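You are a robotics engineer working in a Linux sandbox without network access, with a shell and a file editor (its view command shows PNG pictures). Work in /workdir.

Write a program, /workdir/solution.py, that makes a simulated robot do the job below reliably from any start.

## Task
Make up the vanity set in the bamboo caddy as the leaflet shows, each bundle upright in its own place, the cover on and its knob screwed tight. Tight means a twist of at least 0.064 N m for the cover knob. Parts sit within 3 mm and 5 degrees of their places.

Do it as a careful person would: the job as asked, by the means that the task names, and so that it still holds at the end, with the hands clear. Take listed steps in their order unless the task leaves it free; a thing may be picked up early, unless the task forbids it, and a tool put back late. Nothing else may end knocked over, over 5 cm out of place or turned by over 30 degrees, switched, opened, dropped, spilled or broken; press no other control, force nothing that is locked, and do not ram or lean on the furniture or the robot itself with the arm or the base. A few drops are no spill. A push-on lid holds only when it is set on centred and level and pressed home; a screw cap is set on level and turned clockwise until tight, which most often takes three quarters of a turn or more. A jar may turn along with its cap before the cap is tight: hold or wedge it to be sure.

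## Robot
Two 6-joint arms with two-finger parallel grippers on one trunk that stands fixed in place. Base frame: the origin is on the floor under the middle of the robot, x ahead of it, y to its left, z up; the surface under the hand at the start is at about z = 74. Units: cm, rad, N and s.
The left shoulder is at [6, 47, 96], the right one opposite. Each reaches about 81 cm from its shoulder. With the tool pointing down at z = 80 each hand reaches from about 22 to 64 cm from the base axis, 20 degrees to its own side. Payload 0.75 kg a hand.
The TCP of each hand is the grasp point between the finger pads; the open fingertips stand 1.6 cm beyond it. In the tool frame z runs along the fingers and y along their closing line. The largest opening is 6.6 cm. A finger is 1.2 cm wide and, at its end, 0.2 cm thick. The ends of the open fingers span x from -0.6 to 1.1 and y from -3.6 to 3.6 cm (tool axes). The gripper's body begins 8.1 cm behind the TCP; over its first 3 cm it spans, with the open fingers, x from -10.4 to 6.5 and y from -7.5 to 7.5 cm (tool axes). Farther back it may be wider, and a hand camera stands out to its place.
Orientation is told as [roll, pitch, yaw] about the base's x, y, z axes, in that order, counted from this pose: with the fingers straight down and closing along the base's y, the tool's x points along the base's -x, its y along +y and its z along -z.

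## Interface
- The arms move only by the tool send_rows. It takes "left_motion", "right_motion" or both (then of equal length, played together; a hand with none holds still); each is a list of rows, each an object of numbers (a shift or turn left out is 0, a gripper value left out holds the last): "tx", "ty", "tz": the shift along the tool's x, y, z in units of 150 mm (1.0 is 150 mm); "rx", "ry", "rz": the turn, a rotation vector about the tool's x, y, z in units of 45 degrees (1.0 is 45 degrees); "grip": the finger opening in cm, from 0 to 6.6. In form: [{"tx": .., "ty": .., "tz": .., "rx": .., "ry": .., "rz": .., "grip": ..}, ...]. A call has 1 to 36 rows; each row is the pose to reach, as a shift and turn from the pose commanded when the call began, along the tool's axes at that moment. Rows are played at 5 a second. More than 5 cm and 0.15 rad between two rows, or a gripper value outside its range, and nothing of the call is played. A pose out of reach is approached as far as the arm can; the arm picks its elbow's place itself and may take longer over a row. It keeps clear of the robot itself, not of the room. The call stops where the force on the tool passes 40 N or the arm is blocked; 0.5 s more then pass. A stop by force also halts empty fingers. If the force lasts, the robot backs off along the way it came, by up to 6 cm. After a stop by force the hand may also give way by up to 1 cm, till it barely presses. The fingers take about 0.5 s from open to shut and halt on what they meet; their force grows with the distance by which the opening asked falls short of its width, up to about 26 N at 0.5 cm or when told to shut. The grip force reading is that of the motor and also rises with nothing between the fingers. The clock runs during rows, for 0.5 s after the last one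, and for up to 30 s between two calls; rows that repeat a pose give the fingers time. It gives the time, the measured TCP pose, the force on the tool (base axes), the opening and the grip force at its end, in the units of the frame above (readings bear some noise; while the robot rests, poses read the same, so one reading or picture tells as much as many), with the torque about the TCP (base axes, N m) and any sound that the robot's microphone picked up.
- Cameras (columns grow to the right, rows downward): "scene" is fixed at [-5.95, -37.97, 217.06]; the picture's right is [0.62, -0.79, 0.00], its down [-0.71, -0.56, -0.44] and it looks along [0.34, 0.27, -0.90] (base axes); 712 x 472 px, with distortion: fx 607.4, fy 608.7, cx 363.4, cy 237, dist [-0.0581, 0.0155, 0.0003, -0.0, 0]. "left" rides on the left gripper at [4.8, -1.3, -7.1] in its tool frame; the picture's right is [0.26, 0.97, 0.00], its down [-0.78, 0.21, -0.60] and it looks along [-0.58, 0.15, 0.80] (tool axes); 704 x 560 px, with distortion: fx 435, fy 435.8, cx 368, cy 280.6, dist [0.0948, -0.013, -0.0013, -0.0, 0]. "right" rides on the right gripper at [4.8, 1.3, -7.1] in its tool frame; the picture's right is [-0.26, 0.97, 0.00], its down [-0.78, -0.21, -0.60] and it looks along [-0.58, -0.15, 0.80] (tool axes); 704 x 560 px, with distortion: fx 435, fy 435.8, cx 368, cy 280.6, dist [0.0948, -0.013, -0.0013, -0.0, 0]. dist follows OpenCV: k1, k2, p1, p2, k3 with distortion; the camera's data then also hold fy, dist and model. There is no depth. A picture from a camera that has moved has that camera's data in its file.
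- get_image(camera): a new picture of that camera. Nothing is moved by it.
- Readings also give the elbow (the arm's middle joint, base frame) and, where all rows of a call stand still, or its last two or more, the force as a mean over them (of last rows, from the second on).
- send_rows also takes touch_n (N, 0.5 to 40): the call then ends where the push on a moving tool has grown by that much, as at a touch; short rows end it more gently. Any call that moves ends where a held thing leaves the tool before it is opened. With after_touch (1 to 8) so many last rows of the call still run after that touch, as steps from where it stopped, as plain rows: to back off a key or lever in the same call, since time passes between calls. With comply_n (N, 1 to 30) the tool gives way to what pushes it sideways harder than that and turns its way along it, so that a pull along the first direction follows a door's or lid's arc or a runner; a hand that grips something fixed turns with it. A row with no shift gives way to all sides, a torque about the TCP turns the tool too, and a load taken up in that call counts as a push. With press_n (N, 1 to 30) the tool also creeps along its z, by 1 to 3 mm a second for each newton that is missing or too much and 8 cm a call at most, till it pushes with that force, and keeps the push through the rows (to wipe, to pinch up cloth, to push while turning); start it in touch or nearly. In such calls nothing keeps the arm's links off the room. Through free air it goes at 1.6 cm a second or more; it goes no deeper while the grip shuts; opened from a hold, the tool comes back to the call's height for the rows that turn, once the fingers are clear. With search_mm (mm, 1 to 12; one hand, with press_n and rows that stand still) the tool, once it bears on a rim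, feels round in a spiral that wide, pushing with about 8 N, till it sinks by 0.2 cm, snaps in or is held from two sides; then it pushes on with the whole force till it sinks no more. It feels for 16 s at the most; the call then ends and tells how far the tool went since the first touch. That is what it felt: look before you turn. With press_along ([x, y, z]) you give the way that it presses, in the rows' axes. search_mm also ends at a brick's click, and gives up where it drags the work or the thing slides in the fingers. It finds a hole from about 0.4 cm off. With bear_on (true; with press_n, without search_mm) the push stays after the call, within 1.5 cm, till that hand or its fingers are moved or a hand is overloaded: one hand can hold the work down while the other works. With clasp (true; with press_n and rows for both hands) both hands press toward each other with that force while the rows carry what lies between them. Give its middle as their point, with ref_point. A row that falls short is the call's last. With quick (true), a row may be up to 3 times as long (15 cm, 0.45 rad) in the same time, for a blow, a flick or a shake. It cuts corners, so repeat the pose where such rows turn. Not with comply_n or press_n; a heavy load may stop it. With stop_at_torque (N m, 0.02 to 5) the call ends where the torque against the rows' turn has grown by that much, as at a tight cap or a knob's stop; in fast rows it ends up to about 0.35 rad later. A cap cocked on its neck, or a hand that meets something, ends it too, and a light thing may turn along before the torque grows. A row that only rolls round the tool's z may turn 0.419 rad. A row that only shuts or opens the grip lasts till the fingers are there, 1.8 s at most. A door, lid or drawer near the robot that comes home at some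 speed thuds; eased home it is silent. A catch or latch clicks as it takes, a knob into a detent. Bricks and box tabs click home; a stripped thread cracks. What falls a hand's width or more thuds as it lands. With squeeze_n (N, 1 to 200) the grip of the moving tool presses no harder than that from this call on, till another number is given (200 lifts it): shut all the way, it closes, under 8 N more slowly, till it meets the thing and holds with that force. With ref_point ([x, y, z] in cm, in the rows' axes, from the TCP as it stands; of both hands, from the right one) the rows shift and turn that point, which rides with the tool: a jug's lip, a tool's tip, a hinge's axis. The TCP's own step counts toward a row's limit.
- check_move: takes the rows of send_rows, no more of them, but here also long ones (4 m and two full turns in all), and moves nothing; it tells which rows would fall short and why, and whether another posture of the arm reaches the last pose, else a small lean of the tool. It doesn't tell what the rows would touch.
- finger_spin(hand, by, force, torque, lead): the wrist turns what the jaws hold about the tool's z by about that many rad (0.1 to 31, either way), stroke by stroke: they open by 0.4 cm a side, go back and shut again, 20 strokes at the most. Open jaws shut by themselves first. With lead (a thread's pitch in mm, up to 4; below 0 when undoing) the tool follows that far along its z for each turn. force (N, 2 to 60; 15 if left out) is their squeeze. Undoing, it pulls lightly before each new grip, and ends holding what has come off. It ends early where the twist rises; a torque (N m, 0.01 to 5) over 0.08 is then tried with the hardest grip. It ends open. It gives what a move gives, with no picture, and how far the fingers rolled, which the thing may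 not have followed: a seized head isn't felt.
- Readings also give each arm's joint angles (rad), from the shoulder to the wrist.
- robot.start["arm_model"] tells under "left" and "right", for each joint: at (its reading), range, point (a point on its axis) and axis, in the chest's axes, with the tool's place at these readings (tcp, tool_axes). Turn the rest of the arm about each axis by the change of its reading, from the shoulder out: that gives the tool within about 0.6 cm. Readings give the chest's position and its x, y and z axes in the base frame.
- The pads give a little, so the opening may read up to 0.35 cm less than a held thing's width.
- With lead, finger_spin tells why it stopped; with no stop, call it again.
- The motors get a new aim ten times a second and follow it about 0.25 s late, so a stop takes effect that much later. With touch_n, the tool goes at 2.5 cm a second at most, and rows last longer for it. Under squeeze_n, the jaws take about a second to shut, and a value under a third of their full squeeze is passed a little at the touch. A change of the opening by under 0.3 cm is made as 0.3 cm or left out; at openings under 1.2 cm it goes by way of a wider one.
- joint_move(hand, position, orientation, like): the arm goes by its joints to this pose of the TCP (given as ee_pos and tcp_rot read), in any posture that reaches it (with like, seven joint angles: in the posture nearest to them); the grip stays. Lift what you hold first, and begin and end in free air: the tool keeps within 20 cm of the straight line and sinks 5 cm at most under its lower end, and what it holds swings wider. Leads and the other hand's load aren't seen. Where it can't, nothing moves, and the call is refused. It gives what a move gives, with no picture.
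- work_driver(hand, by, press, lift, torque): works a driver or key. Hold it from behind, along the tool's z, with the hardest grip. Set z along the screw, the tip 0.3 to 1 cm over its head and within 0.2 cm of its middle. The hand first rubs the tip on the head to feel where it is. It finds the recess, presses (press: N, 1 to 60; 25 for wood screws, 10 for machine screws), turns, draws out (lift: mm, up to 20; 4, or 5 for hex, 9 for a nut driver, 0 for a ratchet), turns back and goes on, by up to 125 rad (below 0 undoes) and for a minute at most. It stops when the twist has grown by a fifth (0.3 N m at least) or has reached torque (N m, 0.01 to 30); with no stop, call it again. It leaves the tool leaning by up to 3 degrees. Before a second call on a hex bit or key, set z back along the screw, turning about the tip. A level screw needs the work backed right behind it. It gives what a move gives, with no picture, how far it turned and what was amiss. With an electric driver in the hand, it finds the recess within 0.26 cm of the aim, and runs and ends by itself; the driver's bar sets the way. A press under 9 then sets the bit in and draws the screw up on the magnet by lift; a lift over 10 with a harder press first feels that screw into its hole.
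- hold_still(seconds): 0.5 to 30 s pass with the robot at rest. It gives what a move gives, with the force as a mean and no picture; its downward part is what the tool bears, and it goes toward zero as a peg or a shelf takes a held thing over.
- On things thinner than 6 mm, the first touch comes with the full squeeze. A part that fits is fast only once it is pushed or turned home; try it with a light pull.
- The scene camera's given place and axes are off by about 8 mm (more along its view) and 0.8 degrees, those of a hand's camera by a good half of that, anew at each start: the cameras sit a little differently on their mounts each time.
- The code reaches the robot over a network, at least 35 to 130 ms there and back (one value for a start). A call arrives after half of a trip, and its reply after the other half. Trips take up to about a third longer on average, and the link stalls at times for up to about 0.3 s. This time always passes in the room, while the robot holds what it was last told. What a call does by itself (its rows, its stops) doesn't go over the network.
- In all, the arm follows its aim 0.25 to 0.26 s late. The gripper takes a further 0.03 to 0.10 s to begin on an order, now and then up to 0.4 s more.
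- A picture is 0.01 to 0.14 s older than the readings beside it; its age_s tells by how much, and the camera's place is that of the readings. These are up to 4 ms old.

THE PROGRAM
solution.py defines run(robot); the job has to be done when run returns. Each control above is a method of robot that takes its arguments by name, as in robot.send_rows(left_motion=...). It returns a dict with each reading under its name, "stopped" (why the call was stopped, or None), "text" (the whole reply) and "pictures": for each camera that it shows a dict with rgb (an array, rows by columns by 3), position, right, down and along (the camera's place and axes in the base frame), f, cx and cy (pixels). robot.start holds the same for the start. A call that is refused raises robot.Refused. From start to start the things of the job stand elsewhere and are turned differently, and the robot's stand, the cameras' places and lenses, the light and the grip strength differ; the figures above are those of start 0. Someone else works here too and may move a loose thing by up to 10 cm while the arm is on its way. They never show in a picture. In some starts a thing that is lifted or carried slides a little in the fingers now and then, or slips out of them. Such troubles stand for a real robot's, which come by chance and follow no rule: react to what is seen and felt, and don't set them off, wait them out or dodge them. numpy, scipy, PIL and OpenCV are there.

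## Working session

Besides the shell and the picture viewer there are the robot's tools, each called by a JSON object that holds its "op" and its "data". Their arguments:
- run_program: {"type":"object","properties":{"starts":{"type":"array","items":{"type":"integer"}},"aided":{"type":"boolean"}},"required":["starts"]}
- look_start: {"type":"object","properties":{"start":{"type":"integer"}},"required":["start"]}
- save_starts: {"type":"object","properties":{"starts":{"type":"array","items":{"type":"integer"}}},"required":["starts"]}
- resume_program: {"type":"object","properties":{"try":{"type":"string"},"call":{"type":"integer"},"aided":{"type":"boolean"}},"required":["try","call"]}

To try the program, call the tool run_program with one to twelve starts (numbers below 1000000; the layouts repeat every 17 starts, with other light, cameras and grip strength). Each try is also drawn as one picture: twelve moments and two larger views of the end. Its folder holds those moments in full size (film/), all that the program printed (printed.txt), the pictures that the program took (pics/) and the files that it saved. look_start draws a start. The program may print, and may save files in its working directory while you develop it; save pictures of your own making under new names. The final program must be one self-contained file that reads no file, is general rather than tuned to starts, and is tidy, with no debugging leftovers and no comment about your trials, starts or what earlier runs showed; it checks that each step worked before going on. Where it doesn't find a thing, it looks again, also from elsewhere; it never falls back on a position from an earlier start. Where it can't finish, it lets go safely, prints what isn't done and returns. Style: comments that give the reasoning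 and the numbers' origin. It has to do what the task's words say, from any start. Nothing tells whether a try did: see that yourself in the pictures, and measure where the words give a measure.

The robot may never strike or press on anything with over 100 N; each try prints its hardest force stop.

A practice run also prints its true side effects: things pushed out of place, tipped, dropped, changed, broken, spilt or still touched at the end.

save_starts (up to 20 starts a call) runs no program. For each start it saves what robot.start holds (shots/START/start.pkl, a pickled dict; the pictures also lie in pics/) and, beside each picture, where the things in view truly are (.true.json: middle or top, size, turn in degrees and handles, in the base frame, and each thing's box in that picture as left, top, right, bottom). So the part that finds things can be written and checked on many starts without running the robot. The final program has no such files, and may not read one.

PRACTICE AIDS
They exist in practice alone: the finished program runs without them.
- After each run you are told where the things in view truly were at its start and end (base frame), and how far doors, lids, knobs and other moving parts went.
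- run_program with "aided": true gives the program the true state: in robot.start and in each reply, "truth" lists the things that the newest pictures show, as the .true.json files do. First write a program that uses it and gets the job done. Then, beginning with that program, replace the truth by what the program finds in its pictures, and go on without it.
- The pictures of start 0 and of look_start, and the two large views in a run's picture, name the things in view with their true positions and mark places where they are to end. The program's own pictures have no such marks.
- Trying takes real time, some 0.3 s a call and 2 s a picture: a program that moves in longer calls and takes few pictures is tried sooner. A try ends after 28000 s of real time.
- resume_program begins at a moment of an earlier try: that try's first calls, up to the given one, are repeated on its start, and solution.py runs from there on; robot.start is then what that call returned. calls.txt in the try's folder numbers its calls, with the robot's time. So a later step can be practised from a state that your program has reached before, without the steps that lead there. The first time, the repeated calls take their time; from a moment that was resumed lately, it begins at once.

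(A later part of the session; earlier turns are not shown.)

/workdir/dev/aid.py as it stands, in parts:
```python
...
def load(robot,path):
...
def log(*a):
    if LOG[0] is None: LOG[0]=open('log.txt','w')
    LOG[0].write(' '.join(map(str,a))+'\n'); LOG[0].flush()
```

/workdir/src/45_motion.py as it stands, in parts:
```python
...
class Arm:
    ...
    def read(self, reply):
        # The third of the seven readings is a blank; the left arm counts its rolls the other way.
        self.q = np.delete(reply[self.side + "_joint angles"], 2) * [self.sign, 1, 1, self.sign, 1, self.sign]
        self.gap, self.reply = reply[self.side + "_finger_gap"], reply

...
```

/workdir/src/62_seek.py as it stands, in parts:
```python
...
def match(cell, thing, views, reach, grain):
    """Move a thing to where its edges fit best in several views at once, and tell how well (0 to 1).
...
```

```bash
cd /workdir && for s in 170012 170015 170026 170018; do echo "=== $s"; sed -n '/== take black/,/== inspect/p' runs/050_start$s/log.txt | grep -A1 'seen_at_rest\|== plan' | grep '^v\|->' | cut -c1-190; done; sed -n '/== insert_bundle black/,/== inspect/p' runs/050_start170015/log.txt | cut -c1-170 | sed -n '14,62p'
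```

```text
=== 170012
  -> right 0.2 w3.7 20u 20u goal
v047 #282 black ok0 B0.8 T79/0.73 B0.7 T107/0.59 d0.12/1 [ 4.82 -0.1   4.37] tilt(-0.4,-1.1) yaw -14.7 | true [ 4.9  -0.16  4.3 ] tilt 0 yaw -69
v049 #295 black ok0 B0.8 T90/0.69 B0.7 T91/0.57 d0.22/1 [4.87 0.03 4.38] tilt(-0.5,-0.1) yaw -14.9 | true [4.91 0.04 4.3 ] tilt 0 yaw -70
v051 #307 black ok2 B0.8 T90/0.56 B0.8 T89/0.72 d0.15/1 [4.94 0.   4.33] tilt(-1.4,-0.3) yaw -15.0 | true [ 5.   -0.06  4.3 ] tilt 0 yaw -70
v052 #310 black ok0 B0.9 T126/0.73 B0.8 T130/0.60 d0.07/0 [ 4.9  -0.05  4.33] tilt(-1.4,-0.1) yaw -14.9 | true [ 5.   -0.06  4.3 ] tilt 0 yaw -70
=== 170015
  -> right 0.2 w3.7 10d 10d goal
v038 #259 black ok2 B0.7 T173/0.55 B0.6 T98/0.41 d0.17/1 [4.82 0.11 4.3 ] tilt(-0.8,1.0) yaw -15.0 | true [4.82 0.02 4.3 ] tilt 0 yaw 176
v040 #278 black ok2 B0.7 T167/0.54 B0.6 T117/0.45 d0.10/1 [4.98 0.13 4.39] tilt(-0.5,1.0) yaw -15.2 | true [4.92 0.03 4.3 ] tilt 0 yaw 176
v044 #296 black ok2 B0.7 T164/0.68 B0.5 T108/0.52 d0.62/2 [4.56 0.26 4.35] tilt(-1.1,1.0) yaw -15.1 | true [4.5  0.19 4.3 ] tilt 0 yaw 176
v046 #309 black ok2 B0.7 T137/0.64 B0.5 T118/0.58 d0.13/1 [ 5.05 -0.06  4.37] tilt(-0.6,0.9) yaw -15.2 | true [ 5.02 -0.06  4.3 ] tilt 0 yaw 176
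v047 #312 black ok0 B0.8 T119/0.50 B0.6 T167/0.56 d0.04/1 [ 5.08 -0.09  4.38] tilt(-1.3,0.3) yaw -15.1 | true [ 5.02 -0.06  4.3 ] tilt 0 yaw 176
=== 170026
  -> left 2.7 w3.7 11d 10d stop [ -6.   -10.     3.75] tilt(0.0,0.0) yaw 30.0
v041 #259 black ok2 B0.9 T203/0.60 B0.8 T209/0.73 d0.08/0 [ -6.1  -10.07   3.71] tilt(-0.3,0.0) yaw 30.1 | true [ -6.02 -10.11   3.7 ] tilt 0 yaw 30
  -> right 0.4 w3.7 20d 20d goal
  -> right 0.2 w3.7 19d 20d goal
v049 #304 black ok2 B0.8 T153/0.72 B0.6 T88/0.55 d0.60/0 [4.57 0.36 4.32] tilt(-0.3,0.2) yaw -15.0 | true [4.69 0.38 4.3 ] tilt 0 yaw 14
v051 #321 black ok0 B0.8 T96/0.55 B0.6 T141/0.65 d0.11/1 [5.26 0.   4.34] tilt(0.7,-0.4) yaw -15.1 | true [ 5.4  -0.01  4.3 ] tilt 0 yaw 15
v053 #334 black ok0 B0.8 T89/0.60 B0.6 T136/0.66 d0.05/1 [ 5.11 -0.1   4.3 ] tilt(0.6,-0.8) yaw -14.9 | true [ 5.3  -0.21  4.3 ] tilt 0 yaw 15
v055 #351 black ok0 B0.8 T86/0.53 B0.6 T139/0.65 d0.14/0 [4.91 0.09 4.32] tilt(0.1,-0.2) yaw -15.0 | true [5.1  0.09 4.3 ] tilt 0 yaw 16
v056 #354 black ok0 B0.8 T114/0.50 B0.6 T152/0.62 d0.05/1 [4.94 0.07 4.29] tilt(-0.2,-0.6) yaw -14.8 | true [5.1  0.09 4.3 ] tilt 0 yaw 16
=== 170018
  -> right 0.4 w3.7 29d 30d goal
v034 #211 black ok2 B0.7 T146/0.61 B0.5 T122/0.58 d0.21/0 [4.98 0.25 4.37] tilt(0.2,0.1) yaw -15.2 | true [5.01 0.12 4.3 ] tilt 0 yaw 40
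v036 #220 black ok2 B0.7 T136/0.71 B0.6 T114/0.56 d0.35/0 [4.77 0.13 4.36] tilt(-0.3,0.3) yaw -15.0 | true [ 4.73 -0.01  4.3 ] tilt 0 yaw 41
v038 #233 black ok2 B0.7 T126/0.73 B0.6 T126/0.60 d0.12/0 [5.15 0.04 4.35] tilt(0.3,-0.2) yaw -14.9 | true [ 5.13 -0.06  4.3 ] tilt 0 yaw 41
v040 #246 black ok2 B0.7 T160/0.65 B0.6 T115/0.59 d0.14/0 [ 4.97 -0.04  4.36] tilt(0.3,0.1) yaw -14.7 | true [ 4.95 -0.18  4.3 ] tilt 0 yaw 40
v041 #249 black ok1 B0.8 T112/0.62 B0.7 T154/0.60 d0.08/1 [ 5.03 -0.09  4.34] tilt(-0.5,0.0) yaw -14.6 | true [ 4.95 -0.18  4.3 ] tilt 0 yaw 40
     #248 r n3 q2 1.03 lag[-6 28 -9  2 13  2] F[-0. -1. -2.] M-0.01 gap 3.56 [ 5.18 -0.12  8.15] tilt(-0.5,0.3) yaw -15.0 
     #249 r n10 q2 1.06 lag[ -4   1 -18  -3  12   2] F[0. 0. 2.] M-0.02 gap 3.56 [ 4.88 -0.03  5.  ] tilt(-0.0,-0.1) yaw -14.9 
v037 #251 black ok0 B0.7 T68/0.46 B0.4 T170/0.46 d0.06/1 [ 4.92 -0.07  5.02] tilt(-0.8,1.1) yaw -14.9 | true [ 4.92 -0.07  4.9 ] tilt 1 yaw 176
     #252 r n5 q2 1.10 lag[ -5  28 -18  -1  11  -3] F[ 5.  6. -2.] M0.05 gap 3.56 [4.93 0.09 4.53] tilt(-0.1,-0.1) yaw -15.0 
     #253 r n3 q2 1.10 lag[ -5  28 -19  -5  11   4] F[ 5.  6. -2.] M0.03 gap 3.56 [4.93 0.09 4.53] tilt(-0.1,-0.1) yaw -15.0 
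     #254 r n3 q2 1.10 lag[ -5  26 -17  -3   9   4] F[ 3.  4. -0.] M-0.01 gap 3.56 [4.93 0.05 4.56] tilt(0.1,-0.1) yaw -15.1 
     #255 r n3 q2 1.10 lag[ -5  26 -17  -3   9   5] F[ 3.  4. -1.] M-0.01 gap 3.56 [4.93 0.05 4.56] tilt(0.1,-0.1) yaw -15.1 
     #256 r n3 q2 1.10 lag[ -5  26 -17  -3  12   4] F[ 3.  3. -1.] M-0.04 gap 3.56 [4.96 0.02 4.55] tilt(-0.0,0.0) yaw -15.0 
     #257 r n3 q2 1.11 lag[ -5  25 -10   4   7  -3] F[ 3.  4. -2.] M-0.04 gap 5.64 [ 4.92 -0.11  6.01] 
== seen_at_rest black bundle #257 t481
v038 #259 black ok2 B0.7 T173/0.55 B0.6 T98/0.41 d0.17/1 [4.82 0.11 4.3 ] tilt(-0.8,1.0) yaw -15.0 | true [4.82 0.02 4.3 ] tilt 0 yaw 176
     #260 r n3 q2 1.11 lag[ -4  25 -10   2  10   0] F[4. 4. 0.] M0.04 gap 3.54 [ 4.96 -0.17  5.99] 
WALK #260 cad0 z76.9 pin 1,-0/-49 blu 0,0/-7 bla -2,-2/81 cover (78.3, 0)
     #261 r n2 q2 1.11 lag[ -4  25 -10   2  10   0] F[ 3.  5. -0.] M0.03 gap 3.54 [ 4.96 -0.17  5.99] 
     #262 r n6 q2 1.15 lag[  7  28 -16  -2   9   4] F[ 5.  6. -1.] M0.01 gap 3.54 [ 5.   -0.08  4.81] tilt(-0.1,-0.1) yaw -14.9 
v039 #264 black ok0 B0.7 T80/0.53 B0.4 T161/0.43 d0.20/0 [ 4.97 -0.1   5.  ] tilt(0.3,-0.0) yaw -14.8 | true [ 4.93 -0.17  4.8 ] tilt 1 yaw 177
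     #265 r n3 q2 1.14 lag[ 4  1 -4  2 10 -6] F[-3. -5. -0.] M0.04 gap 3.54 [4.98 0.15 4.6 ] tilt(0.2,-0.1) yaw -15.1 
     #266 r n3 q2 1.15 lag[ -8  24 -13   1   4  -1] F[ 5.  6. -1.] M-0.01 gap 3.54 [5.03 0.14 4.58] tilt(0.3,-0.1) yaw -15.3 
     #267 r n3 q2 1.15 lag[ -7  -1 -13   1   0   2] F[2. 2. 4.] M0.04 gap 3.54 [4.99 0.04 4.52] tilt(0.2,-0.1) yaw -15.0 
     #268 r n3 q2 1.15 lag[ -7  -1 -13   1   0   2] F[2. 3. 4.] M0.02 gap 3.54 [4.99 0.04 4.52] tilt(0.2,-0.1) yaw -15.0 
     #269 r n3 q2 1.15 lag[ -7  -1 -13   1   0   2] F[3. 2. 4.] M0.01 gap 3.54 [4.99 0.04 4.52] tilt(0.2,-0.1) yaw -15.0 
     #270 r n3 q2 1.15 lag[ -7  -1 -13   1   0   2] F[3. 2. 4.] M-0.02 gap 3.54 [4.99 0.04 4.52] tilt(0.2,-0.1) yaw -15.0 
     #271 r n3 q2 1.15 lag[ -7  -1 -13   1  -1   2] F[2. 3. 4.] M-0.02 gap 3.54 [4.99 0.04 4.52] tilt(0.2,-0.1) yaw -15.0 
     #272 r n3 q2 1.15 lag[ -7  -1 -13   1  -1   2] F[4. 2. 4.] M-0.02 gap 3.54 [4.99 0.04 4.52] tilt(0.2,-0.1) yaw -15.0 
     #273 r n3 q2 1.15 lag[ -7  -1 -13   1  -1   2] F[3. 2. 3.] M-0.01 gap 3.54 [4.99 0.04 4.52] tilt(0.2,-0.1) yaw -15.0 
     #274 r n3 q2 1.15 lag[ -7  -1 -13   1  -2   2] F[4. 3. 5.] M0.0 gap 3.56 [4.97 0.05 4.52] tilt(0.3,-0.2) yaw -15.0 
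     #275 r n3 q2 1.15 lag[ -7  -3 -14   1   0   2] F[2. 2. 5.] M0.02 gap 3.56 [4.97 0.05 4.52] tilt(0.3,-0.2) yaw -15.0 
     #276 r n3 q2 1.15 lag[ -6  -3 -12   1   7   2] F[-0. -1.  1.] M-0.01 gap 5.64 [ 5.32 -0.15  5.94] 
== seen_at_rest black bundle #276 t503
v040 #278 black ok2 B0.7 T167/0.54 B0.6 T117/0.45 d0.10/1 [4.98 0.13 4.39] tilt(-0.5,1.0) yaw -15.2 | true [4.92 0.03 4.3 ] tilt 0 yaw 176
     #279 r n3 q2 1.15 lag[ -6  -1 -12   1  10   1] F[-0. -0.  1.] M0.0 gap 3.54 [ 5.39 -0.21  5.81] 
WALK #279 cad0 z76.9 pin 1,-0/-49 blu 0,0/-7 bla 0,-2/82^ cover (78.3, 0)
     #280 r n2 q2 1.15 lag[ -6  -1 -12   1  10   1] F[-0. -1.  1.] M0.0 gap 3.54 [ 5.39 -0.21  5.81] 
WALK #280 cad0 z76.9 pin 1,-0/-49 blu 0,0/-7 bla 0,-2/82^ cover (78.3, 0)
     #281 r n6 q2 1.17 lag[ -5  31 -20   0  12   1] F[ 5.  5. -2.] M0.01 gap 3.54 [ 5.02 -0.13  4.7 ] tilt(-0.2,0.2) yaw -15.1 
v041 #283 black ok2 B0.7 T160/0.56 B0.5 T87/0.41 d0.17/2 [ 5.   -0.1   4.87] tilt(-2.1,0.1) yaw -15.1 | true [ 4.92 -0.07  4.9 ] tilt 2 yaw 176
v042 #285 black ok2 B0.7 T147/0.60 B0.5 T77/0.35 d0.30/7 [ 5.22 -0.25  5.  ] tilt(-8.2,3.3) yaw -15.1 | true [ 4.92 -0.07  4.9 ] tilt 2 yaw 176
v043 #287 black ok0 B0.7 T85/0.46 B0.5 T143/0.50 d0.03/3 [ 5.21 -0.26  4.98] tilt(-5.2,2.1) yaw -15.1 | true [ 4.92 -0.07  4.9 ] tilt 2 yaw 176
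     #288 r n9 q2 1.30 lag[  8  24 -17  -4  11   7] F[ 4.  5. -1.] M0.02 gap 3.54 [ 4.9  -0.22  4.6 ] tilt(0.0,-0.0) yaw -14.9 
     #289 r n3 q2 1.30 lag[  8  22 -14  -4  11   7] F[ 3.  4. -1.] M-0.02 gap 3.54 [ 4.99 -0.2   4.62] tilt(-0.0,0.0) yaw -15.0 
     #290 r n3 q2 1.30 lag[  8  -4 -12  -2   3   6] F[1. 2. 4.] M0.03 gap 3.54 [ 4.89 -0.17  4.61] tilt(0.3,-0.1) yaw -15.0 
     #291 r n3 q2 1.30 lag[  6  -4 -12   7   1  -5] F[0. 1. 3.] M-0.01 gap 3.54 [ 4.91 -0.21  4.6 ] tilt(0.4,0.2) yaw -14.8 
     #292 r n3 q2 1.30 lag[  6  -4 -12   5   2  -5] F[-1.  1.  5.] M0.02 gap 3.56 [ 4.98 -0.14  4.59] tilt(0.2,0.0) yaw -15.0 
     #293 r n3 q2 1.30 lag[  6  -5 -12   4   4  -1] F[-1.  2.  5.] M0.02 gap 3.56 [ 5.02 -0.16  4.58] tilt(0.1,0.1) yaw -15.2 
     #294 r n3 q2 1.30 lag[  6  -5 -12  -2   4   0] F[1. 1. 1.] M0.04 gap 5.56 [ 5.4  -0.08  5.82] 
== seen_at_rest black bundle #294 t522
v044 #296 black ok2 B0.7 T164/0.68 B0.5 T108/0.52 d0.62/2 [4.56 0.26 4.35] tilt(-1.1,1.0) yaw -15.1 | true [4.5  0.19 4.3 ] tilt 0 yaw 176
     #297 r n3 q2 1.31 lag[ 4 -5 -8 -2  9  0] F[0. 1. 1.] M0.03 gap 3.54 [ 5.66 -0.11  5.65] 
WALK #297 cad0 z76.9 pin 2,-0/-49 blu 1,0/-7 bla -4,1/81^ cover (78.3, 0)
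```

```bash
cd /workdir && cat > dev/wat.py <<'E'
import re,sys,glob,numpy as np
for f in sorted(sum([glob.glob(f'/workdir/runs/{p}*/log.txt') for p in sys.argv[1:]],[])):
    seq=[]
    for l in list(open(f))+['']:
        m=re.match(r'v\d+ #(\d+) (.{4,5}) (ok|MISS)\d (.*) d[\d.]+/\d+ \[(.*?)\].*true \[(.*?)\]',l)
        if m:
            T=[(int(a),float(b)) for a,b in re.findall(r'T(\d+)/([\d.]+)',m[4])]
            seq.append((m[1],m[2],m[3]=='ok',min([b for a,b in T if a>25]+[1]),sum(a*b for a,b in T)/max(30,sum(a for a,b in T)),np.linalg.norm(np.array(m[5].split(),float)-np.array(m[6].split(),float))))
        else:
            if len(seq)>1: print(f.split('/')[3],seq[0][0],seq[0][1],' | '.join(f"{'' if s[2] else 'M'}{s[3]:.2f} {s[4]:.2f} e{10*s[5]:.0f}" for s in seq))
            seq=[]
E
python3 dev/wat.py 043 044 048 050
```

```text
043_start40 277 pink  0.66 0.68 e1 | 0.90 0.93 e1 | 0.60 0.63 e1
043_start40 462 pink  0.47 0.55 e1 | 0.75 0.82 e1 | 0.38 0.44 e1
043_start40 521 pink  0.63 0.70 e1 | 0.76 0.86 e1 | 0.62 0.67 e1
043_start40 562 pink  0.56 0.58 e1 | 0.84 0.87 e1 | 0.57 0.58 e1
043_start40 624 pink  0.49 0.50 e1 | 0.38 0.51 e1 | 0.31 0.41 e0
043_start70 98 right 0.33 0.55 e1 | 0.30 0.54 e1 | 0.33 0.56 e1
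043_start70 107 right 0.14 0.41 e1 | 0.12 0.42 e1 | 0.11 0.45 e2
043_start70 254 pink  0.56 0.64 e1 | 0.89 0.91 e1 | 0.50 0.51 e1
043_start70 462 pink  0.35 0.42 e1 | 0.51 0.62 e1 | 0.52 0.63 e1
043_start70 509 pink  0.53 0.54 e1 | 0.71 0.78 e1 | 0.35 0.38 e1
043_start72 251 pink  0.56 0.71 e1 | 0.88 0.91 e1 | 0.61 0.64 e1
043_start72 438 pink  0.56 0.57 e1 | 0.48 0.62 e1 | 0.46 0.55 e2
043_start72 497 pink  0.49 0.59 e1 | 0.52 0.70 e1 | M0.10 0.31 e1
043_start76 254 pink  0.49 0.58 e1 | 0.74 0.80 e1 | 0.55 0.63 e1
043_start76 285 pink  0.61 0.72 e1 | 0.92 0.93 e1 | 0.65 0.68 e0
043_start76 301 cover M0.25 0.36 e23 | 0.74 0.80 e2
043_start76 441 pink  0.31 0.50 e1 | 0.27 0.52 e2 | 0.45 0.53 e1
043_start76 500 pink  0.40 0.51 e2 | 0.51 0.58 e1 | 0.14 0.34 e1
043_start84 49 left  0.41 0.63 e0 | 0.39 0.62 e0 | 0.38 0.63 e0
043_start84 250 pink  0.63 0.70 e1 | 0.93 0.94 e1 | 0.61 0.61 e1
043_start84 329 pink  0.61 0.63 e1 | 0.67 0.74 e1 | 0.48 0.56 e1
043_start84 497 pink  0.33 0.57 e2 | 0.83 0.85 e1 | 0.41 0.44 e1
043_start84 550 pink  0.49 0.51 e2 | 0.74 0.83 e1 | M0.24 0.30 e1
043_start85 273 pad s 0.41 0.56 e2 | 0.41 0.57 e2 | 0.41 0.57 e2
043_start85 361 pink  0.71 0.72 e1 | 0.91 0.93 e2 | 0.54 0.56 e1
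043_start85 398 pink  0.68 0.69 e1 | 0.85 0.89 e2 | 0.43 0.53 e1
043_start85 569 pink  0.51 0.56 e2 | 0.53 0.64 e1 | 0.45 0.46 e1
043_start85 602 pink  0.25 0.52 e1 | 0.52 0.64 e1 | M0.26 0.28 e1
043_start91 85 right 0.40 0.60 e1 | 0.41 0.60 e1 | 0.41 0.60 e1
043_start91 316 black 0.38 0.49 e1 | 0.43 0.51 e1
043_start91 331 pink  0.58 0.64 e1 | 0.73 0.85 e2 | 0.60 0.65 e1
043_start91 523 pink  0.49 0.50 e1 | 0.66 0.79 e1 | 0.36 0.38 e1
043_start91 590 pink  0.49 0.55 e1 | 0.45 0.55 e1 | 0.37 0.38 e1
043_start91 648 pink  0.38 0.49 e2 | 0.44 0.49 e1 | 0.27 0.36 e1
044_start101 299 pink  0.68 0.69 e1 | 0.95 0.97 e1 | 0.51 0.59 e1
044_start101 355 pink  0.59 0.64 e1 | 0.82 0.89 e1 | 0.54 0.58 e1
044_start101 383 pink  0.50 0.58 e1 | 0.90 0.94 e1 | 0.58 0.61 e1
044_start101 573 pink  0.54 0.56 e2 | 0.97 0.97 e2 | 0.39 0.41 e1
044_start101 607 pink  0.43 0.46 e1 | 0.65 0.72 e2 | 0.29 0.39 e1
044_start71 96 left  0.40 0.48 e1 | 0.51 0.52 e1
044_start71 117 right 0.40 0.56 e0 | 0.46 0.52 e1
044_start71 131 right 0.15 0.42 e1 | 0.19 0.40 e1 | 0.19 0.38 e1
044_start71 140 right 0.34 0.47 e2 | 0.34 0.49 e1 | 0.33 0.49 e1
044_start71 273 pink  0.56 0.62 e1 | 0.84 0.89 e1 | 0.51 0.54 e2
044_start71 438 pink  0.45 0.47 e1 | 0.70 0.71 e1 | 0.28 0.34 e1
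044_start71 484 pink  0.34 0.48 e1 | 0.44 0.51 e1 | 0.25 0.34 e1
044_start73 291 pink  0.66 0.69 e2 | 0.95 0.97 e1 | 0.74 0.75 e1
044_start73 461 pink  0.59 0.63 e1 | 0.59 0.70 e1 | 0.58 0.64 e0
044_start73 495 pink  0.60 0.66 e1 | 0.65 0.71 e1 | 0.37 0.48 e1
044_start75 280 black 0.40 0.49 e1 | 0.40 0.45 e1 | 0.41 0.44 e1
044_start75 293 black 0.27 0.39 e1 | 0.36 0.43 e0 | 0.31 0.45 e4
044_start75 330 pink  0.54 0.58 e1 | 0.68 0.79 e1 | 0.44 0.51 e1
044_start75 510 pink  0.41 0.44 e1 | 0.35 0.50 e1 | M0.27 0.30 e1
044_start75 546 pink  0.40 0.50 e1 | 0.42 0.57 e1 | 0.33 0.39 e1
044_start77 376 pink  0.69 0.71 e1 | 0.93 0.94 e1 | 0.48 0.53 e0
044_start77 585 pink  0.53 0.54 e2 | 0.65 0.71 e1 | 0.29 0.45 e1
044_start77 618 pink  0.54 0.55 e2 | 0.65 0.78 e1 | 0.48 0.50 e0
044_start78 290 pink  0.69 0.72 e1 | 0.93 0.94 e1 | 0.57 0.61 e2
044_start78 457 pink  0.54 0.55 e2 | 0.50 0.64 e1 | 0.22 0.36 e0
044_start78 504 pink  0.55 0.61 e1 | 0.38 0.50 e1 | M0.07 0.27 e0
044_start79 288 pink  0.58 0.62 e2 | 0.90 0.93 e1 | 0.63 0.67 e2
044_start79 451 pink  0.44 0.46 e2 | 0.35 0.55 e1 | 0.26 0.32 e1
044_start79 492 pink  0.72 0.73 e2 | 0.67 0.70 e1 | 0.34 0.40 e1
044_start81 173 pad s 0.39 0.60 e1 | 0.57 0.64 e1
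044_start81 237 black 0.36 0.42 e2 | 0.46 0.46 e2
044_start81 293 pink  0.65 0.68 e2 | 0.81 0.91 e1 | 0.66 0.67 e1
044_start81 464 pink  0.40 0.49 e2 | 0.47 0.59 e1 | M0.19 0.25 e1
044_start81 500 pink  0.48 0.61 e2 | 0.55 0.68 e1 | 0.34 0.48 e1
044_start82 344 pink  0.64 0.68 e1 | 0.89 0.93 e1 | 0.58 0.58 e2
044_start82 515 pink  0.40 0.47 e1 | 0.47 0.52 e1 | M0.30 0.32 e1
044_start82 553 pink  0.43 0.51 e2 | 0.54 0.60 e1 | 0.28 0.33 e0
044_start83 276 black 0.41 0.45 e0 | 0.31 0.40 e3 | 0.30 0.40 e3
044_start83 290 black 0.42 0.45 e1 | 0.42 0.44 e2 | 0.41 0.44 e2
044_start83 342 pink  0.57 0.65 e1 | 0.84 0.88 e1 | 0.54 0.59 e1
044_start83 501 pink  0.41 0.48 e1 | 0.44 0.62 e1 | 0.27 0.37 e2
044_start83 536 pink  0.43 0.47 e1 | 0.56 0.70 e1 | 0.03 0.35 e2
044_start86 253 pink  0.59 0.65 e1 | 0.80 0.86 e1 | 0.61 0.67 e1
044_start86 482 pink  0.54 0.58 e1 | 0.77 0.78 e1 | 0.34 0.41 e1
044_start86 527 pink  0.48 0.51 e1 | 0.71 0.77 e1 | 0.43 0.49 e2
044_start97 100 right 0.34 0.53 e1 | 0.37 0.55 e1 | 0.33 0.52 e1
044_start97 264 pink  0.51 0.64 e1 | 0.72 0.81 e1 | 0.54 0.55 e1
044_start97 487 pink  0.57 0.59 e1 | 0.48 0.60 e1 | 0.40 0.47 e0
044_start97 526 pink  0.41 0.48 e1 | 0.77 0.78 e1 | 0.29 0.36 e2
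048_start170004 187 black 0.41 0.42 e4 | 0.42 0.55 e1 | 0.43 0.55 e1
048_start170004 212 pink  0.67 0.71 e1 | 0.75 0.82 e1 | 0.51 0.52 e1
048_start170004 397 pink  0.32 0.53 e1 | 0.50 0.65 e1 | 0.23 0.34 e2
048_start170004 432 pink  0.42 0.61 e1 | 0.40 0.63 e1 | M0.03 0.27 e2
050_start170012 257 black 0.40 0.66 e1 | 0.41 0.67 e1 | 0.43 0.66 e1
050_start170012 266 black 0.41 0.62 e2 | 0.41 0.62 e2 | 0.51 0.63 e2
050_start170012 316 pink  0.56 0.67 e2 | 0.86 0.91 e1 | 0.53 0.59 e1
050_start170012 539 pink  0.68 0.68 e1 | 0.38 0.54 e1 | 0.54 0.59 e0
050_start170012 581 pink  0.48 0.55 e1 | 0.54 0.65 e1 | 0.29 0.43 e0
050_start170013 245 black 0.41 0.45 e1 | 0.46 0.49 e5
050_start170013 259 black 0.37 0.44 e0 | 0.39 0.45 e1 | 0.38 0.45 e1
050_start170013 292 pink  0.49 0.52 e2 | 0.63 0.74 e1 | 0.47 0.50 e1
050_start170013 321 pink  0.55 0.64 e2 | 0.85 0.85 e1 | 0.51 0.56 e1
050_start170013 501 pink  0.49 0.51 e1 | 0.51 0.62 e1 | M0.29 0.31 e1
050_start170013 536 pink  0.38 0.44 e2 | 0.42 0.61 e1 | 0.39 0.39 e1
050_start170014 296 pink  0.66 0.68 e2 | 0.93 0.94 e1 | 0.54 0.57 e0
050_start170014 450 pink  0.24 0.34 e1 | 0.50 0.63 e1 | 0.29 0.33 e1
050_start170014 487 pink  0.34 0.41 e1 | 0.76 0.82 e1 | 0.16 0.32 e0
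050_start170015 127 right 0.37 0.65 e1 | 0.38 0.64 e1 | 0.34 0.64 e1
050_start170015 283 black 0.41 0.51 e1 | 0.35 0.51 e4 | 0.46 0.49 e4
050_start170015 318 pink  0.59 0.61 e1 | 0.87 0.91 e1 | 0.50 0.55 e1
050_start170015 479 pink  0.33 0.45 e1 | 0.65 0.77 e1 | M0.09 0.29 e1
050_start170015 515 pink  0.39 0.47 e1 | 0.45 0.65 e1 | 0.34 0.41 e2
050_start170016 54 left  0.37 0.39 e4 | 0.60 0.61 e1
050_start170016 241 pink  0.68 0.68 e1 | 0.93 0.94 e1 | 0.62 0.63 e1
050_start170016 448 pink  0.40 0.44 e1 | 0.68 0.78 e1 | 0.32 0.37 e1
050_start170016 481 pink  0.48 0.54 e1 | 0.70 0.73 e1 | 0.29 0.33 e1
050_start170017 273 black 0.41 0.51 e1 | 0.45 0.46 e2
050_start170017 302 black 0.38 0.42 e0 | 0.36 0.40 e1 | 0.30 0.43 e12
050_start170017 310 black M0.22 0.28 e12 | 0.61 0.64 e2
050_start170017 364 pink  0.76 0.80 e1 | 0.93 0.94 e1 | 0.71 0.73 e0
050_start170017 426 pink  0.51 0.59 e2 | 0.77 0.79 e1 | 0.36 0.42 e1
050_start170017 445 knob 0.41 0.47 e1 | 0.40 0.47 e1 | 0.39 0.47 e1
050_start170017 624 pink  0.48 0.53 e2 | 0.67 0.70 e2 | 0.37 0.49 e1
050_start170017 661 pink  0.49 0.53 e2 | 0.61 0.70 e2 | 0.40 0.46 e1
050_start170018 255 pink  0.69 0.70 e1 | 0.91 0.92 e1 | 0.59 0.64 e1
050_start170018 487 pink  0.48 0.54 e2 | 0.83 0.84 e1 | 0.38 0.40 e1
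050_start170018 538 pink  0.39 0.45 e1 | 0.51 0.63 e2 | 0.33 0.36 e1
050_start170019 226 pink  0.54 0.64 e1 | 0.84 0.89 e1 | 0.54 0.56 e1
050_start170019 443 pink  0.61 0.64 e1 | 0.52 0.61 e1 | 0.50 0.54 e1
050_start170019 482 pink  0.54 0.59 e1 | 0.80 0.81 e1 | M0.14 0.28 e2
050_start170020 263 pink  0.69 0.69 e1 | 0.95 0.96 e1 | 0.70 0.71 e1
050_start170020 448 pink  0.49 0.56 e1 | 0.76 0.76 e1 | 0.49 0.53 e1
050_start170020 488 pink  0.50 0.55 e1 | 0.52 0.65 e1 | 0.42 0.42 e1
050_start170021 100 right 0.42 0.76 e1 | 0.44 0.74 e1
050_start170021 224 pink  0.71 0.77 e1 | 0.96 0.98 e1 | 0.58 0.62 e0
050_start170021 410 pink  0.45 0.58 e1 | 0.49 0.62 e2 | 0.34 0.41 e1
050_start170021 451 pink  0.54 0.56 e1 | 0.44 0.55 e1 | 0.35 0.42 e1
050_start170025 288 pink  0.57 0.65 e1 | 0.88 0.90 e1 | 0.59 0.60 e1
050_start170025 474 pink  0.43 0.46 e1 | 0.46 0.59 e1 | 0.31 0.38 e2
050_start170025 505 pink  0.25 0.43 e1 | 0.44 0.57 e1 | M0.23 0.27 e2
050_start170026 91 right 0.37 0.58 e1 | 0.47 0.56 e1
050_start170026 286 black 0.36 0.50 e1 | 0.39 0.47 e2 | 0.42 0.54 e3
050_start170026 360 pink  0.64 0.71 e2 | 0.80 0.89 e1 | 0.62 0.63 e1
050_start170026 568 pink  0.52 0.58 e1 | 0.73 0.73 e1 | 0.38 0.42 e1
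050_start170026 607 pink  0.54 0.57 e1 | 0.68 0.78 e1 | 0.38 0.47 e1
```

```bash
cd /workdir && for s in 170013 170012 170021; do echo "=== $s"; tac runs/050_start$s/log.txt | sed -n '/tight True/,/best_stroke/p' | tac | sed -n '9,60p' | cut -c1-260; done; grep -l -i 'tight\|twist' runs/0[0-3]*/printed.txt runs/0[0-3]*/log.txt 2>/dev/null | head -20; ls *.md notes* 2>/dev/null
```

```text
=== 170013
     #513 l n3 q2 1.09 lag[-16  31 -22   7  18  -1] F[ 2. -2. -0.] M0.05 gap 4.56 [ 0.05  0.04 10.79] 
     #514 l n3 q2 1.09 lag[-14  31 -18   3  16   4] F[ 0. -1.  0.] M0.07 gap 2.64 [-0.02  0.01 10.68] 
     #515 l n2 q2 1.09 lag[-14  31 -18   3  16   4] F[ 0. -0. -0.] M0.04 gap 2.64 [-0.02  0.01 10.68] 
     #516 l n29 q2 1.07 lag[ -4  29 -13   4   9   1] F[ 3. -3.  0.] M0.06 gap 2.64 [-0.02  0.08 10.65] 
     #517 l n1 q2 1.07 lag[ -5  23 -11   4   9   2] F[ 2. -2. -0.] M0.06 gap 2.64 [-0.02  0.08 10.65] 
     #518 l n3 q2 1.07 lag[ -5  23 -11   2   9   3] F[-1.  0.  0.] M0.03 gap 3.64 [ 0.01  0.05 10.65] 
     #519 l n27 q2 1.10 lag[-14  29 -14   3   8  16] F[ 4. -4. -2.] M-0.07 gap 3.64 [ 0.04  0.07 10.64] 
     #520 l n3 q2 1.10 lag[-14  29 -12   5   8   7] F[ 2. -2.  1.] M-0.07 gap 2.64 [-0.02  0.06 10.58] 
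     #521 l n2 q2 1.10 lag[-14  29 -12   5   8   7] F[ 2. -3. -0.] M-0.06 gap 2.64 [-0.02  0.06 10.58] 
     #522 l n29 q2 1.08 lag[0 0 0 0 0 0] F[-0. -1. -1.] M-0.2 gap 2.64 [-0.02  0.04 10.6 ] stopped in row 9 (left hand): the torque grew by the amount asked; the commanded pose is now the measured one
WALK #522 cad0 z76.9 pin 1,0/59 blu 0,-1/-80 bla 1,-0/52 cover (81.5, 0)
     #523 l n3 q2 1.08 lag[ 0  0  0  0  0 -2] F[-0.  0.  0.] M-0.06 gap 3.64 [-0.02  0.04 10.6 ] 
     #524 l n11 q2 1.11 lag[ 7 11  6  1 -8 -4] F[ 4. -5. -0.] M-0.03 gap 3.64 [-0.13  0.19 11.1 ] 
     #525 l n3 q2 1.10 lag[  9 -17  18   1  -9 -19] F[-3.  4.  0.] M0.04 gap 3.64 [-0.07  0.11 10.82] 
     #526 l n3 q2 1.09 lag[  7 -10   4   1   2 -16] F[-1.  0.  0.] M0.01 gap 2.68 [ 0.07  0.1  10.85] 
     #527 l n2 q2 1.09 lag[  7 -10   4   1   2 -16] F[-1.  2. -1.] M0.02 gap 2.68 [ 0.07  0.1  10.85] 
     #528 l n29 q2 1.05 lag[0 0 0 0 0 0] F[-0.  1.  0.] M-0.1 gap 2.68 [ 0.09  0.12 10.77] stopped in row 16 (left hand): the torque grew by the amount asked; the commanded pose is now the measured one
     #529 l n3 q2 1.05 lag[ 0  0  0  0  0 -2] F[-0.  0. -0.] M-0.06 gap 3.68 [ 0.09  0.12 10.77] 
     #530 l n13 q2 0.88 lag[ 0 21  9  1 -2 -7] F[ 1. -1. -2.] M-0.05 gap 3.68 [ 0.07  0.18 18.4 ] 
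v076 #531 knob ok0 B0.6 T153/0.68 d0.09/0 [ 0.04  0.04 10.23] tilt(0.0,-0.1) yaw -29.8 | true [ 0.1   0.01 10.3 ] tilt 0 yaw 155
  -> tight True
=== 170012
     #546 r n9 q2 0.84 lag[ -6   3 -17  -7  18   6] F[-6. -4.  1.] M0.05 gap 4.59 [ 0.   -0.02 10.79] 
     #547 r n3 q2 0.85 lag[  5   4 -10  -4  10   8] F[-3. -2. -0.] M0.0 gap 4.59 [-0.04 -0.09 10.56] 
     #548 r n3 q2 0.85 lag[  3  31 -16  -4  11  -3] F[ 5.  3. -1.] M-0.01 gap 4.59 [ 0.1  -0.06 10.52] 
     #549 r n3 q2 0.85 lag[ -7  29 -16  -4   8   1] F[ 7.  4. -1.] M0.07 gap 4.59 [ 0.06  0.03 10.65] 
     #550 r n3 q2 0.85 lag[ -7  29 -16  -3  12   1] F[ 4.  2. -0.] M0.0 gap 2.63 [ 0.07 -0.05 10.65] 
     #551 r n2 q2 0.85 lag[ -7  29 -16  -3  12   1] F[4. 2. 0.] M0.0 gap 2.63 [ 0.07 -0.05 10.65] 
     #552 r n21 q2 0.91 lag[ -7  -2  -2   6   7 -12] F[-3. -6. -0.] M0.09 gap 2.63 [-0.   -0.15 10.67] 
     #553 r n1 q2 0.91 lag[-5  4 -7  0  9 -2] F[-2. -3.  0.] M0.05 gap 2.63 [-0.   -0.15 10.67] 
     #554 r n3 q2 0.91 lag[-5  4 -7  0 11 -2] F[-3. -4.  1.] M-0.04 gap 3.63 [ 0.03 -0.17 10.66] 
     #555 r n20 q2 0.86 lag[ 5 -2 -1 -6  4 13] F[-7. -4. -0.] M-0.05 gap 3.63 [ 0.03 -0.09 10.65] 
     #556 r n3 q2 0.85 lag[ 5  3 -9 -1  9  5] F[-3. -2.  0.] M0.04 gap 2.66 [-0.08 -0.1  10.64] 
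     #557 r n2 q2 0.85 lag[ 5  3 -9 -1  9  5] F[-3. -2. -1.] M0.06 gap 2.66 [-0.08 -0.1  10.64] 
     #558 r n21 q2 0.91 lag[-6 -5  6  2  3 -7] F[-3. -5. -0.] M0.08 gap 2.66 [-0.   -0.2  10.66] 
     #559 r n1 q2 0.91 lag[-5  4 -7 -1  9 -1] F[-3. -4. -0.] M0.0 gap 2.66 [-0.   -0.2  10.66] 
     #560 r n3 q2 0.91 lag[-5  4 -7 -1 11 -1] F[-3. -4. -0.] M-0.01 gap 3.55 [ 0.03 -0.22 10.65] 
     #561 r n20 q2 0.85 lag[  5   1 -11  -2   5   7] F[0. 0. 2.] M-0.05 gap 3.55 [-0.15  0.06 10.86] 
     #562 r n3 q2 0.84 lag[  3  29 -28  -2  25   5] F[-2. -2. -1.] M0.02 gap 3.55 [ 0.1  -0.11 10.91] 
     #563 r n3 q2 0.84 lag[ -6  28 -29  -7  26  15] F[ 1.  1. -1.] M0.03 gap 3.55 [ 0.09 -0.1  10.92] 
     #564 r n3 q2 0.85 lag[ -6  27 -20  -2  13  11] F[ 2.  1. -1.] M-0.08 gap 3.55 [ 0.03 -0.03 10.67] 
     #565 r n3 q2 0.85 lag[ -6  27 -20  -2  15  11] F[2. 2. 1.] M-0.04 gap 2.66 [ 0.04 -0.06 10.66] 
     #566 r n2 q2 0.85 lag[ -6  27 -20  -2  15  11] F[ 3.  2. -1.] M-0.05 gap 2.66 [ 0.04 -0.06 10.66] 
     #567 r n21 q2 1.06 lag[0 0 0 0 0 0] F[-4. -2. -0.] M-0.16 gap 2.66 [ 0.16 -0.18 10.7 ] stopped in row 5 (right hand): the torque grew by the amount asked; the commanded pose is now the measured one
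     #568 r n3 q2 1.06 lag[ 0  0  0  8 -2 -5] F[-3. -2. -0.] M0.01 gap 3.55 [ 0.04 -0.19 10.77] 
     #569 r n8 q2 0.86 lag[ 5 -9  9  5 -7 -2] F[-6. -4.  0.] M-0.03 gap 3.55 [-0.24  0.08 11.3 ] 
     #570 r n3 q2 0.84 lag[ 5 -5 -3  1  0 -4] F[-6. -4.  0.] M0.02 gap 3.55 [-0.05  0.06 10.82] 
     #571 r n3 q2 0.84 lag[ 5 -5 -5  1  0 -4] F[-4. -1.  2.] M0.04 gap 2.66 [-0.07  0.1  10.89] 
WALK #571 cad0 z76.9 pin 1,-0/-147 blu 1,-2/26 bla -1,-1/-157 cover (81.5, 0)
     #572 r n2 q2 0.84 lag[ 5 -5 -5  1  0 -4] F[-4. -1.  1.] M0.06 gap 2.66 [-0.07  0.1  10.89] 
     #573 r n21 q2 1.13 lag[0 0 0 0 0 0] F[2. 3. 3.] M-0.05 gap 2.63 [-0.17  0.35 10.86] stopped in row 15 (right hand): the torque grew by the amount asked; the commanded pose is now the measured one
     #574 r n3 q2 1.13 lag[0 0 0 0 0 0] F[3. 2. 0.] M0.05 gap 3.63 [-0.17  0.35 10.86] 
     #575 r n13 q2 1.27 lag[-4 14  1 -2 -3 -4] F[ 3.  3. -1.] M0.05 gap 3.63 [ 0.94 -3.34 17.74] 
v081 #576 knob ok0 B0.7 T170/0.90 d0.07/0 [-0.07 -0.02 10.31] tilt(-0.4,0.2) yaw -0.1 | true [ 0.   0.  10.3] tilt 0 yaw 156
  -> tight True
=== 170021
     #417 r n9 q2 0.83 lag[ -1   1 -20  -8  10   7] F[0. 1. 2.] M-0.05 gap 4.56 [-0.07  0.09 10.78] 
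     #418 r n3 q2 0.85 lag[ 7  1 -8 -4 10  0] F[-5. -4.  0.] M0.03 gap 4.56 [ 0.17 -0.3  10.4 ] 
     #419 r n3 q2 0.83 lag[  5   5 -12   1  13   0] F[-6. -4. -0.] M-0.01 gap 4.56 [-0.08  0.11 10.73] 
     #420 r n3 q2 0.83 lag[  5   6 -13   1  14   3] F[-5. -5.  1.] M-0.03 gap 2.63 [-0.08  0.1  10.71] 
     #421 r n2 q2 0.83 lag[  5   6 -13   1  14   3] F[-6. -5.  0.] M-0.02 gap 2.63 [-0.08  0.1  10.71] 
     #422 r n29 q2 0.85 lag[0 0 0 0 0 0] F[-3. -3. -1.] M-0.07 gap 2.63 [-0.01 -0.02 10.74] stopped in row 10 (right hand): the torque grew by the amount asked; the commanded pose is now the measured one
     #423 r n3 q2 0.85 lag[ 0  0  0  0 -7  0] F[2. 2. 2.] M0.02 gap 3.63 [-0.12  0.07 10.74] 
     #424 r n13 q2 0.83 lag[-5 -4  0  1  1  6] F[-5. -5.  0.] M-0.04 gap 3.63 [-0.11  0.21 11.1 ] 
     #425 r n3 q2 0.85 lag[ -7  -5   4   1 -10  -2] F[ 2.  3. -0.] M-0.01 gap 3.63 [ 0.12  0.03 10.28] 
     #426 r n3 q2 0.82 lag[ -7  -1  -4   1   5 -10] F[-4. -5. -0.] M0.04 gap 3.63 [-0.01  0.13 10.88] 
     #427 r n3 q2 0.83 lag[ -8  25 -13   1   7 -10] F[ 6.  5. -0.] M0.04 gap 3.63 [ 0.06  0.07 10.79] 
     #428 r n3 q2 0.85 lag[ -6  14   6  -1 -11  -8] F[2. 3. 0.] M0.05 gap 2.67 [ 0.    0.02 10.84] 
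     #429 r n2 q2 0.85 lag[-6 14  6 -1 -9 -8] F[2. 2. 0.] M0.02 gap 2.67 [ 0.03 -0.01 10.84] 
     #430 r n29 q2 0.92 lag[ -7  18   0  -1  -4 -16] F[4. 3. 0.] M0.27 gap 2.67 [ 0.03  0.   10.77] 
     #431 r n1 q2 0.92 lag[-5 14  7  0 -7 -7] F[5. 4. 0.] M0.04 gap 2.67 [ 0.02  0.   10.79] 
     #432 r n3 q2 0.92 lag[-5 14  7  0 -3 -7] F[-1. -1. -1.] M0.02 gap 3.58 [ 0.09 -0.05 10.79] 
     #433 r n27 q2 0.83 lag[-6 -6  3 -1 -2  1] F[-2. -3.  0.] M-0.02 gap 3.58 [-0.08  0.09 10.92] 
     #434 r n3 q2 0.83 lag[-6 -8  2 -5 -9  1] F[2. 2. 2.] M-0.03 gap 3.58 [-0.21  0.2  10.95] 
     #435 r n3 q2 0.84 lag[ -5  -8   1  -6 -11   1] F[1. 1. 1.] M-0.01 gap 3.58 [-0.05 -0.01 10.65] 
     #436 r n3 q2 0.84 lag[-5 -8  1 -4 -9 -4] F[ 1. -0.  0.] M0.05 gap 2.67 [-0.04 -0.06 10.65] 
     #437 r n2 q2 0.84 lag[-5 -8  1 -4 -9 -4] F[ 1. -0.  0.] M0.03 gap 2.67 [-0.04 -0.06 10.65] 
     #438 r n29 q2 0.84 lag[0 0 0 0 0 0] F[-1. -0. -1.] M-0.19 gap 2.67 [-0.01 -0.03 10.63] stopped in row 3 (right hand): the torque grew by the amount asked; the commanded pose is now the measured one
     #439 r n3 q2 0.84 lag[  0   0   2   0  -5 -15] F[4. 4. 0.] M-0.02 gap 3.58 [-0.04  0.01 10.57] 
     #440 r n3 q2 0.83 lag[  0   0   8  -2  -4 -11] F[ 1.  2. -0.] M-0.03 gap 3.58 [-0.08  0.1  10.75] 
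     #441 r n3 q2 0.83 lag[  0   0   8  -2  -4 -11] F[1. 0. 1.] M0.01 gap 2.67 [-0.08  0.1  10.75] 
     #442 r n2 q2 0.83 lag[  0   0   8  -2  -4 -11] F[-0. -1. -0.] M-0.04 gap 2.67 [-0.08  0.1  10.75] 
     #443 r n29 q2 0.83 lag[0 0 0 0 0 0] F[1. 2. 1.] M-0.14 gap 2.67 [-0.08  0.08 10.78] stopped in row 3 (right hand): the torque grew by the amount asked; the commanded pose is now the measured one
WALK #443 cad0 z76.9 pin -0,-0/106 blu -1,-0/88 bla -1,-1/-115 cover (81.5, 0)
     #444 r n3 q2 0.84 lag[ 0 -2  5  0  0 -8] F[-4. -4. -1.] M0.02 gap 3.58 [ 0.01  0.01 10.75] 
     #445 r n13 q2 0.60 lag[ 3 -8  6  0  3 -4] F[-7. -5. -2.] M0.0 gap 3.58 [ 0.04 -0.   18.71] 
v065 #446 knob ok0 B0.5 T152/0.84 d0.05/0 [-0.07  0.05 10.31] tilt(0.0,-0.1) yaw -29.8 | true [ 0.   0.  10.3] tilt 0 yaw 1
  -> tight True
runs/023_start1/printed.txt
runs/023_start10/printed.txt
runs/023_start16/printed.txt
runs/023_start4/printed.txt
runs/032_start46/printed.txt
runs/036_start52/printed.txt
runs/032_start46/log.txt
runs/036_start52/log.txt
runs/039_start52/log.txt
```

```bash
cd /workdir; for f in runs/023_start1/printed.txt runs/023_start10/printed.txt runs/032_start46/printed.txt runs/036_start52/printed.txt; do echo "== $f"; grep -i 'tight\|twist' $f | cut -c1-400 | head -5; done; python3 - <<'E'
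import json
T=json.load(open('/workdir/shots/3/pics/000_scene.true.json'))
print([t for t in T['things'] if 'knob' in t['name']], [k for k in T])
E
```

```text
== runs/023_start1/printed.txt
    slopes = (adjoint(pose(-carry(self.tool, PAD))) @ joint_twists(self.model.frames(self.q)))[:3]
== runs/023_start10/printed.txt
    slopes = (adjoint(pose(-carry(self.tool, PAD))) @ joint_twists(self.model.frames(self.q)))[:3]
== runs/032_start46/printed.txt
the knob has not come tight
== runs/036_start52/printed.txt
the knob has not come tight
[{'name': 'cover knob', 'centre': [31.9, -15.0, 76.2], 'size': [2.8, 2.8, 2.6], 'yaw': 95.0, 'tilt': 0, 'foot_top_z': [74.9, 77.5], 'box': [334, 338, 351, 356]}] ['time_s', 'things']
```

```bash
cd /workdir && python3 - <<'E'
import re,glob
for f in sorted(glob.glob('runs/050*/log.txt')+glob.glob('runs/04[34]*/log.txt')):
    L=open(f).read()
    if '== start_knob' not in L: continue
    P=L.split('== start_knob')[-1]
    Y=[int(m) for m in re.findall(r'knob ok.*true .* yaw (-?\d+)',P)]
    a=[int(m) for m in re.findall(r'knob ok.*true .* yaw (-?\d+)',P.split('== screw_knob')[0])]
    print(f.split('/')[1],a[-2:],Y[-1],(Y[-1]-a[-1]+180)%360-180)
E
```

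```text
043_start40 [-27, -28] -26 2
043_start70 [97, 97] 97 0
043_start72 [270, 270] 272 2
043_start76 [-18, -18] -22 -4
043_start84 [134, 135] 135 0
043_start85 [149, 149] 149 0
043_start91 [28, 28] 27 -1
044_start101 [90, 90] 90 0
044_start71 [-90, -90] -90 0
044_start73 [166, 166] 165 -1
044_start75 [140, 140] 141 1
044_start77 [59, 59] 59 0
044_start78 [97, 97] 99 2
044_start79 [181, 181] 181 0
044_start81 [271, 271] -86 3
044_start82 [254, 254] 255 1
044_start83 [191, 191] 199 8
044_start86 [-48, -48] -49 -1
044_start97 [152, 152] 152 0
050_start170012 [157, 158] 156 -2
050_start170013 [155, 155] 155 0
050_start170014 [254, 254] 255 1
050_start170015 [184, 184] 184 0
050_start170016 [151, 151] 150 -1
050_start170017 [270, 270] 274 4
050_start170018 [-15, -15] -15 0
050_start170019 [73, 73] 72 -1
050_start170020 [241, 241] 242 1
050_start170021 [-1, -1] 1 2
050_start170025 [196, 196] 197 1
050_start170026 [69, 69] 69 0
```

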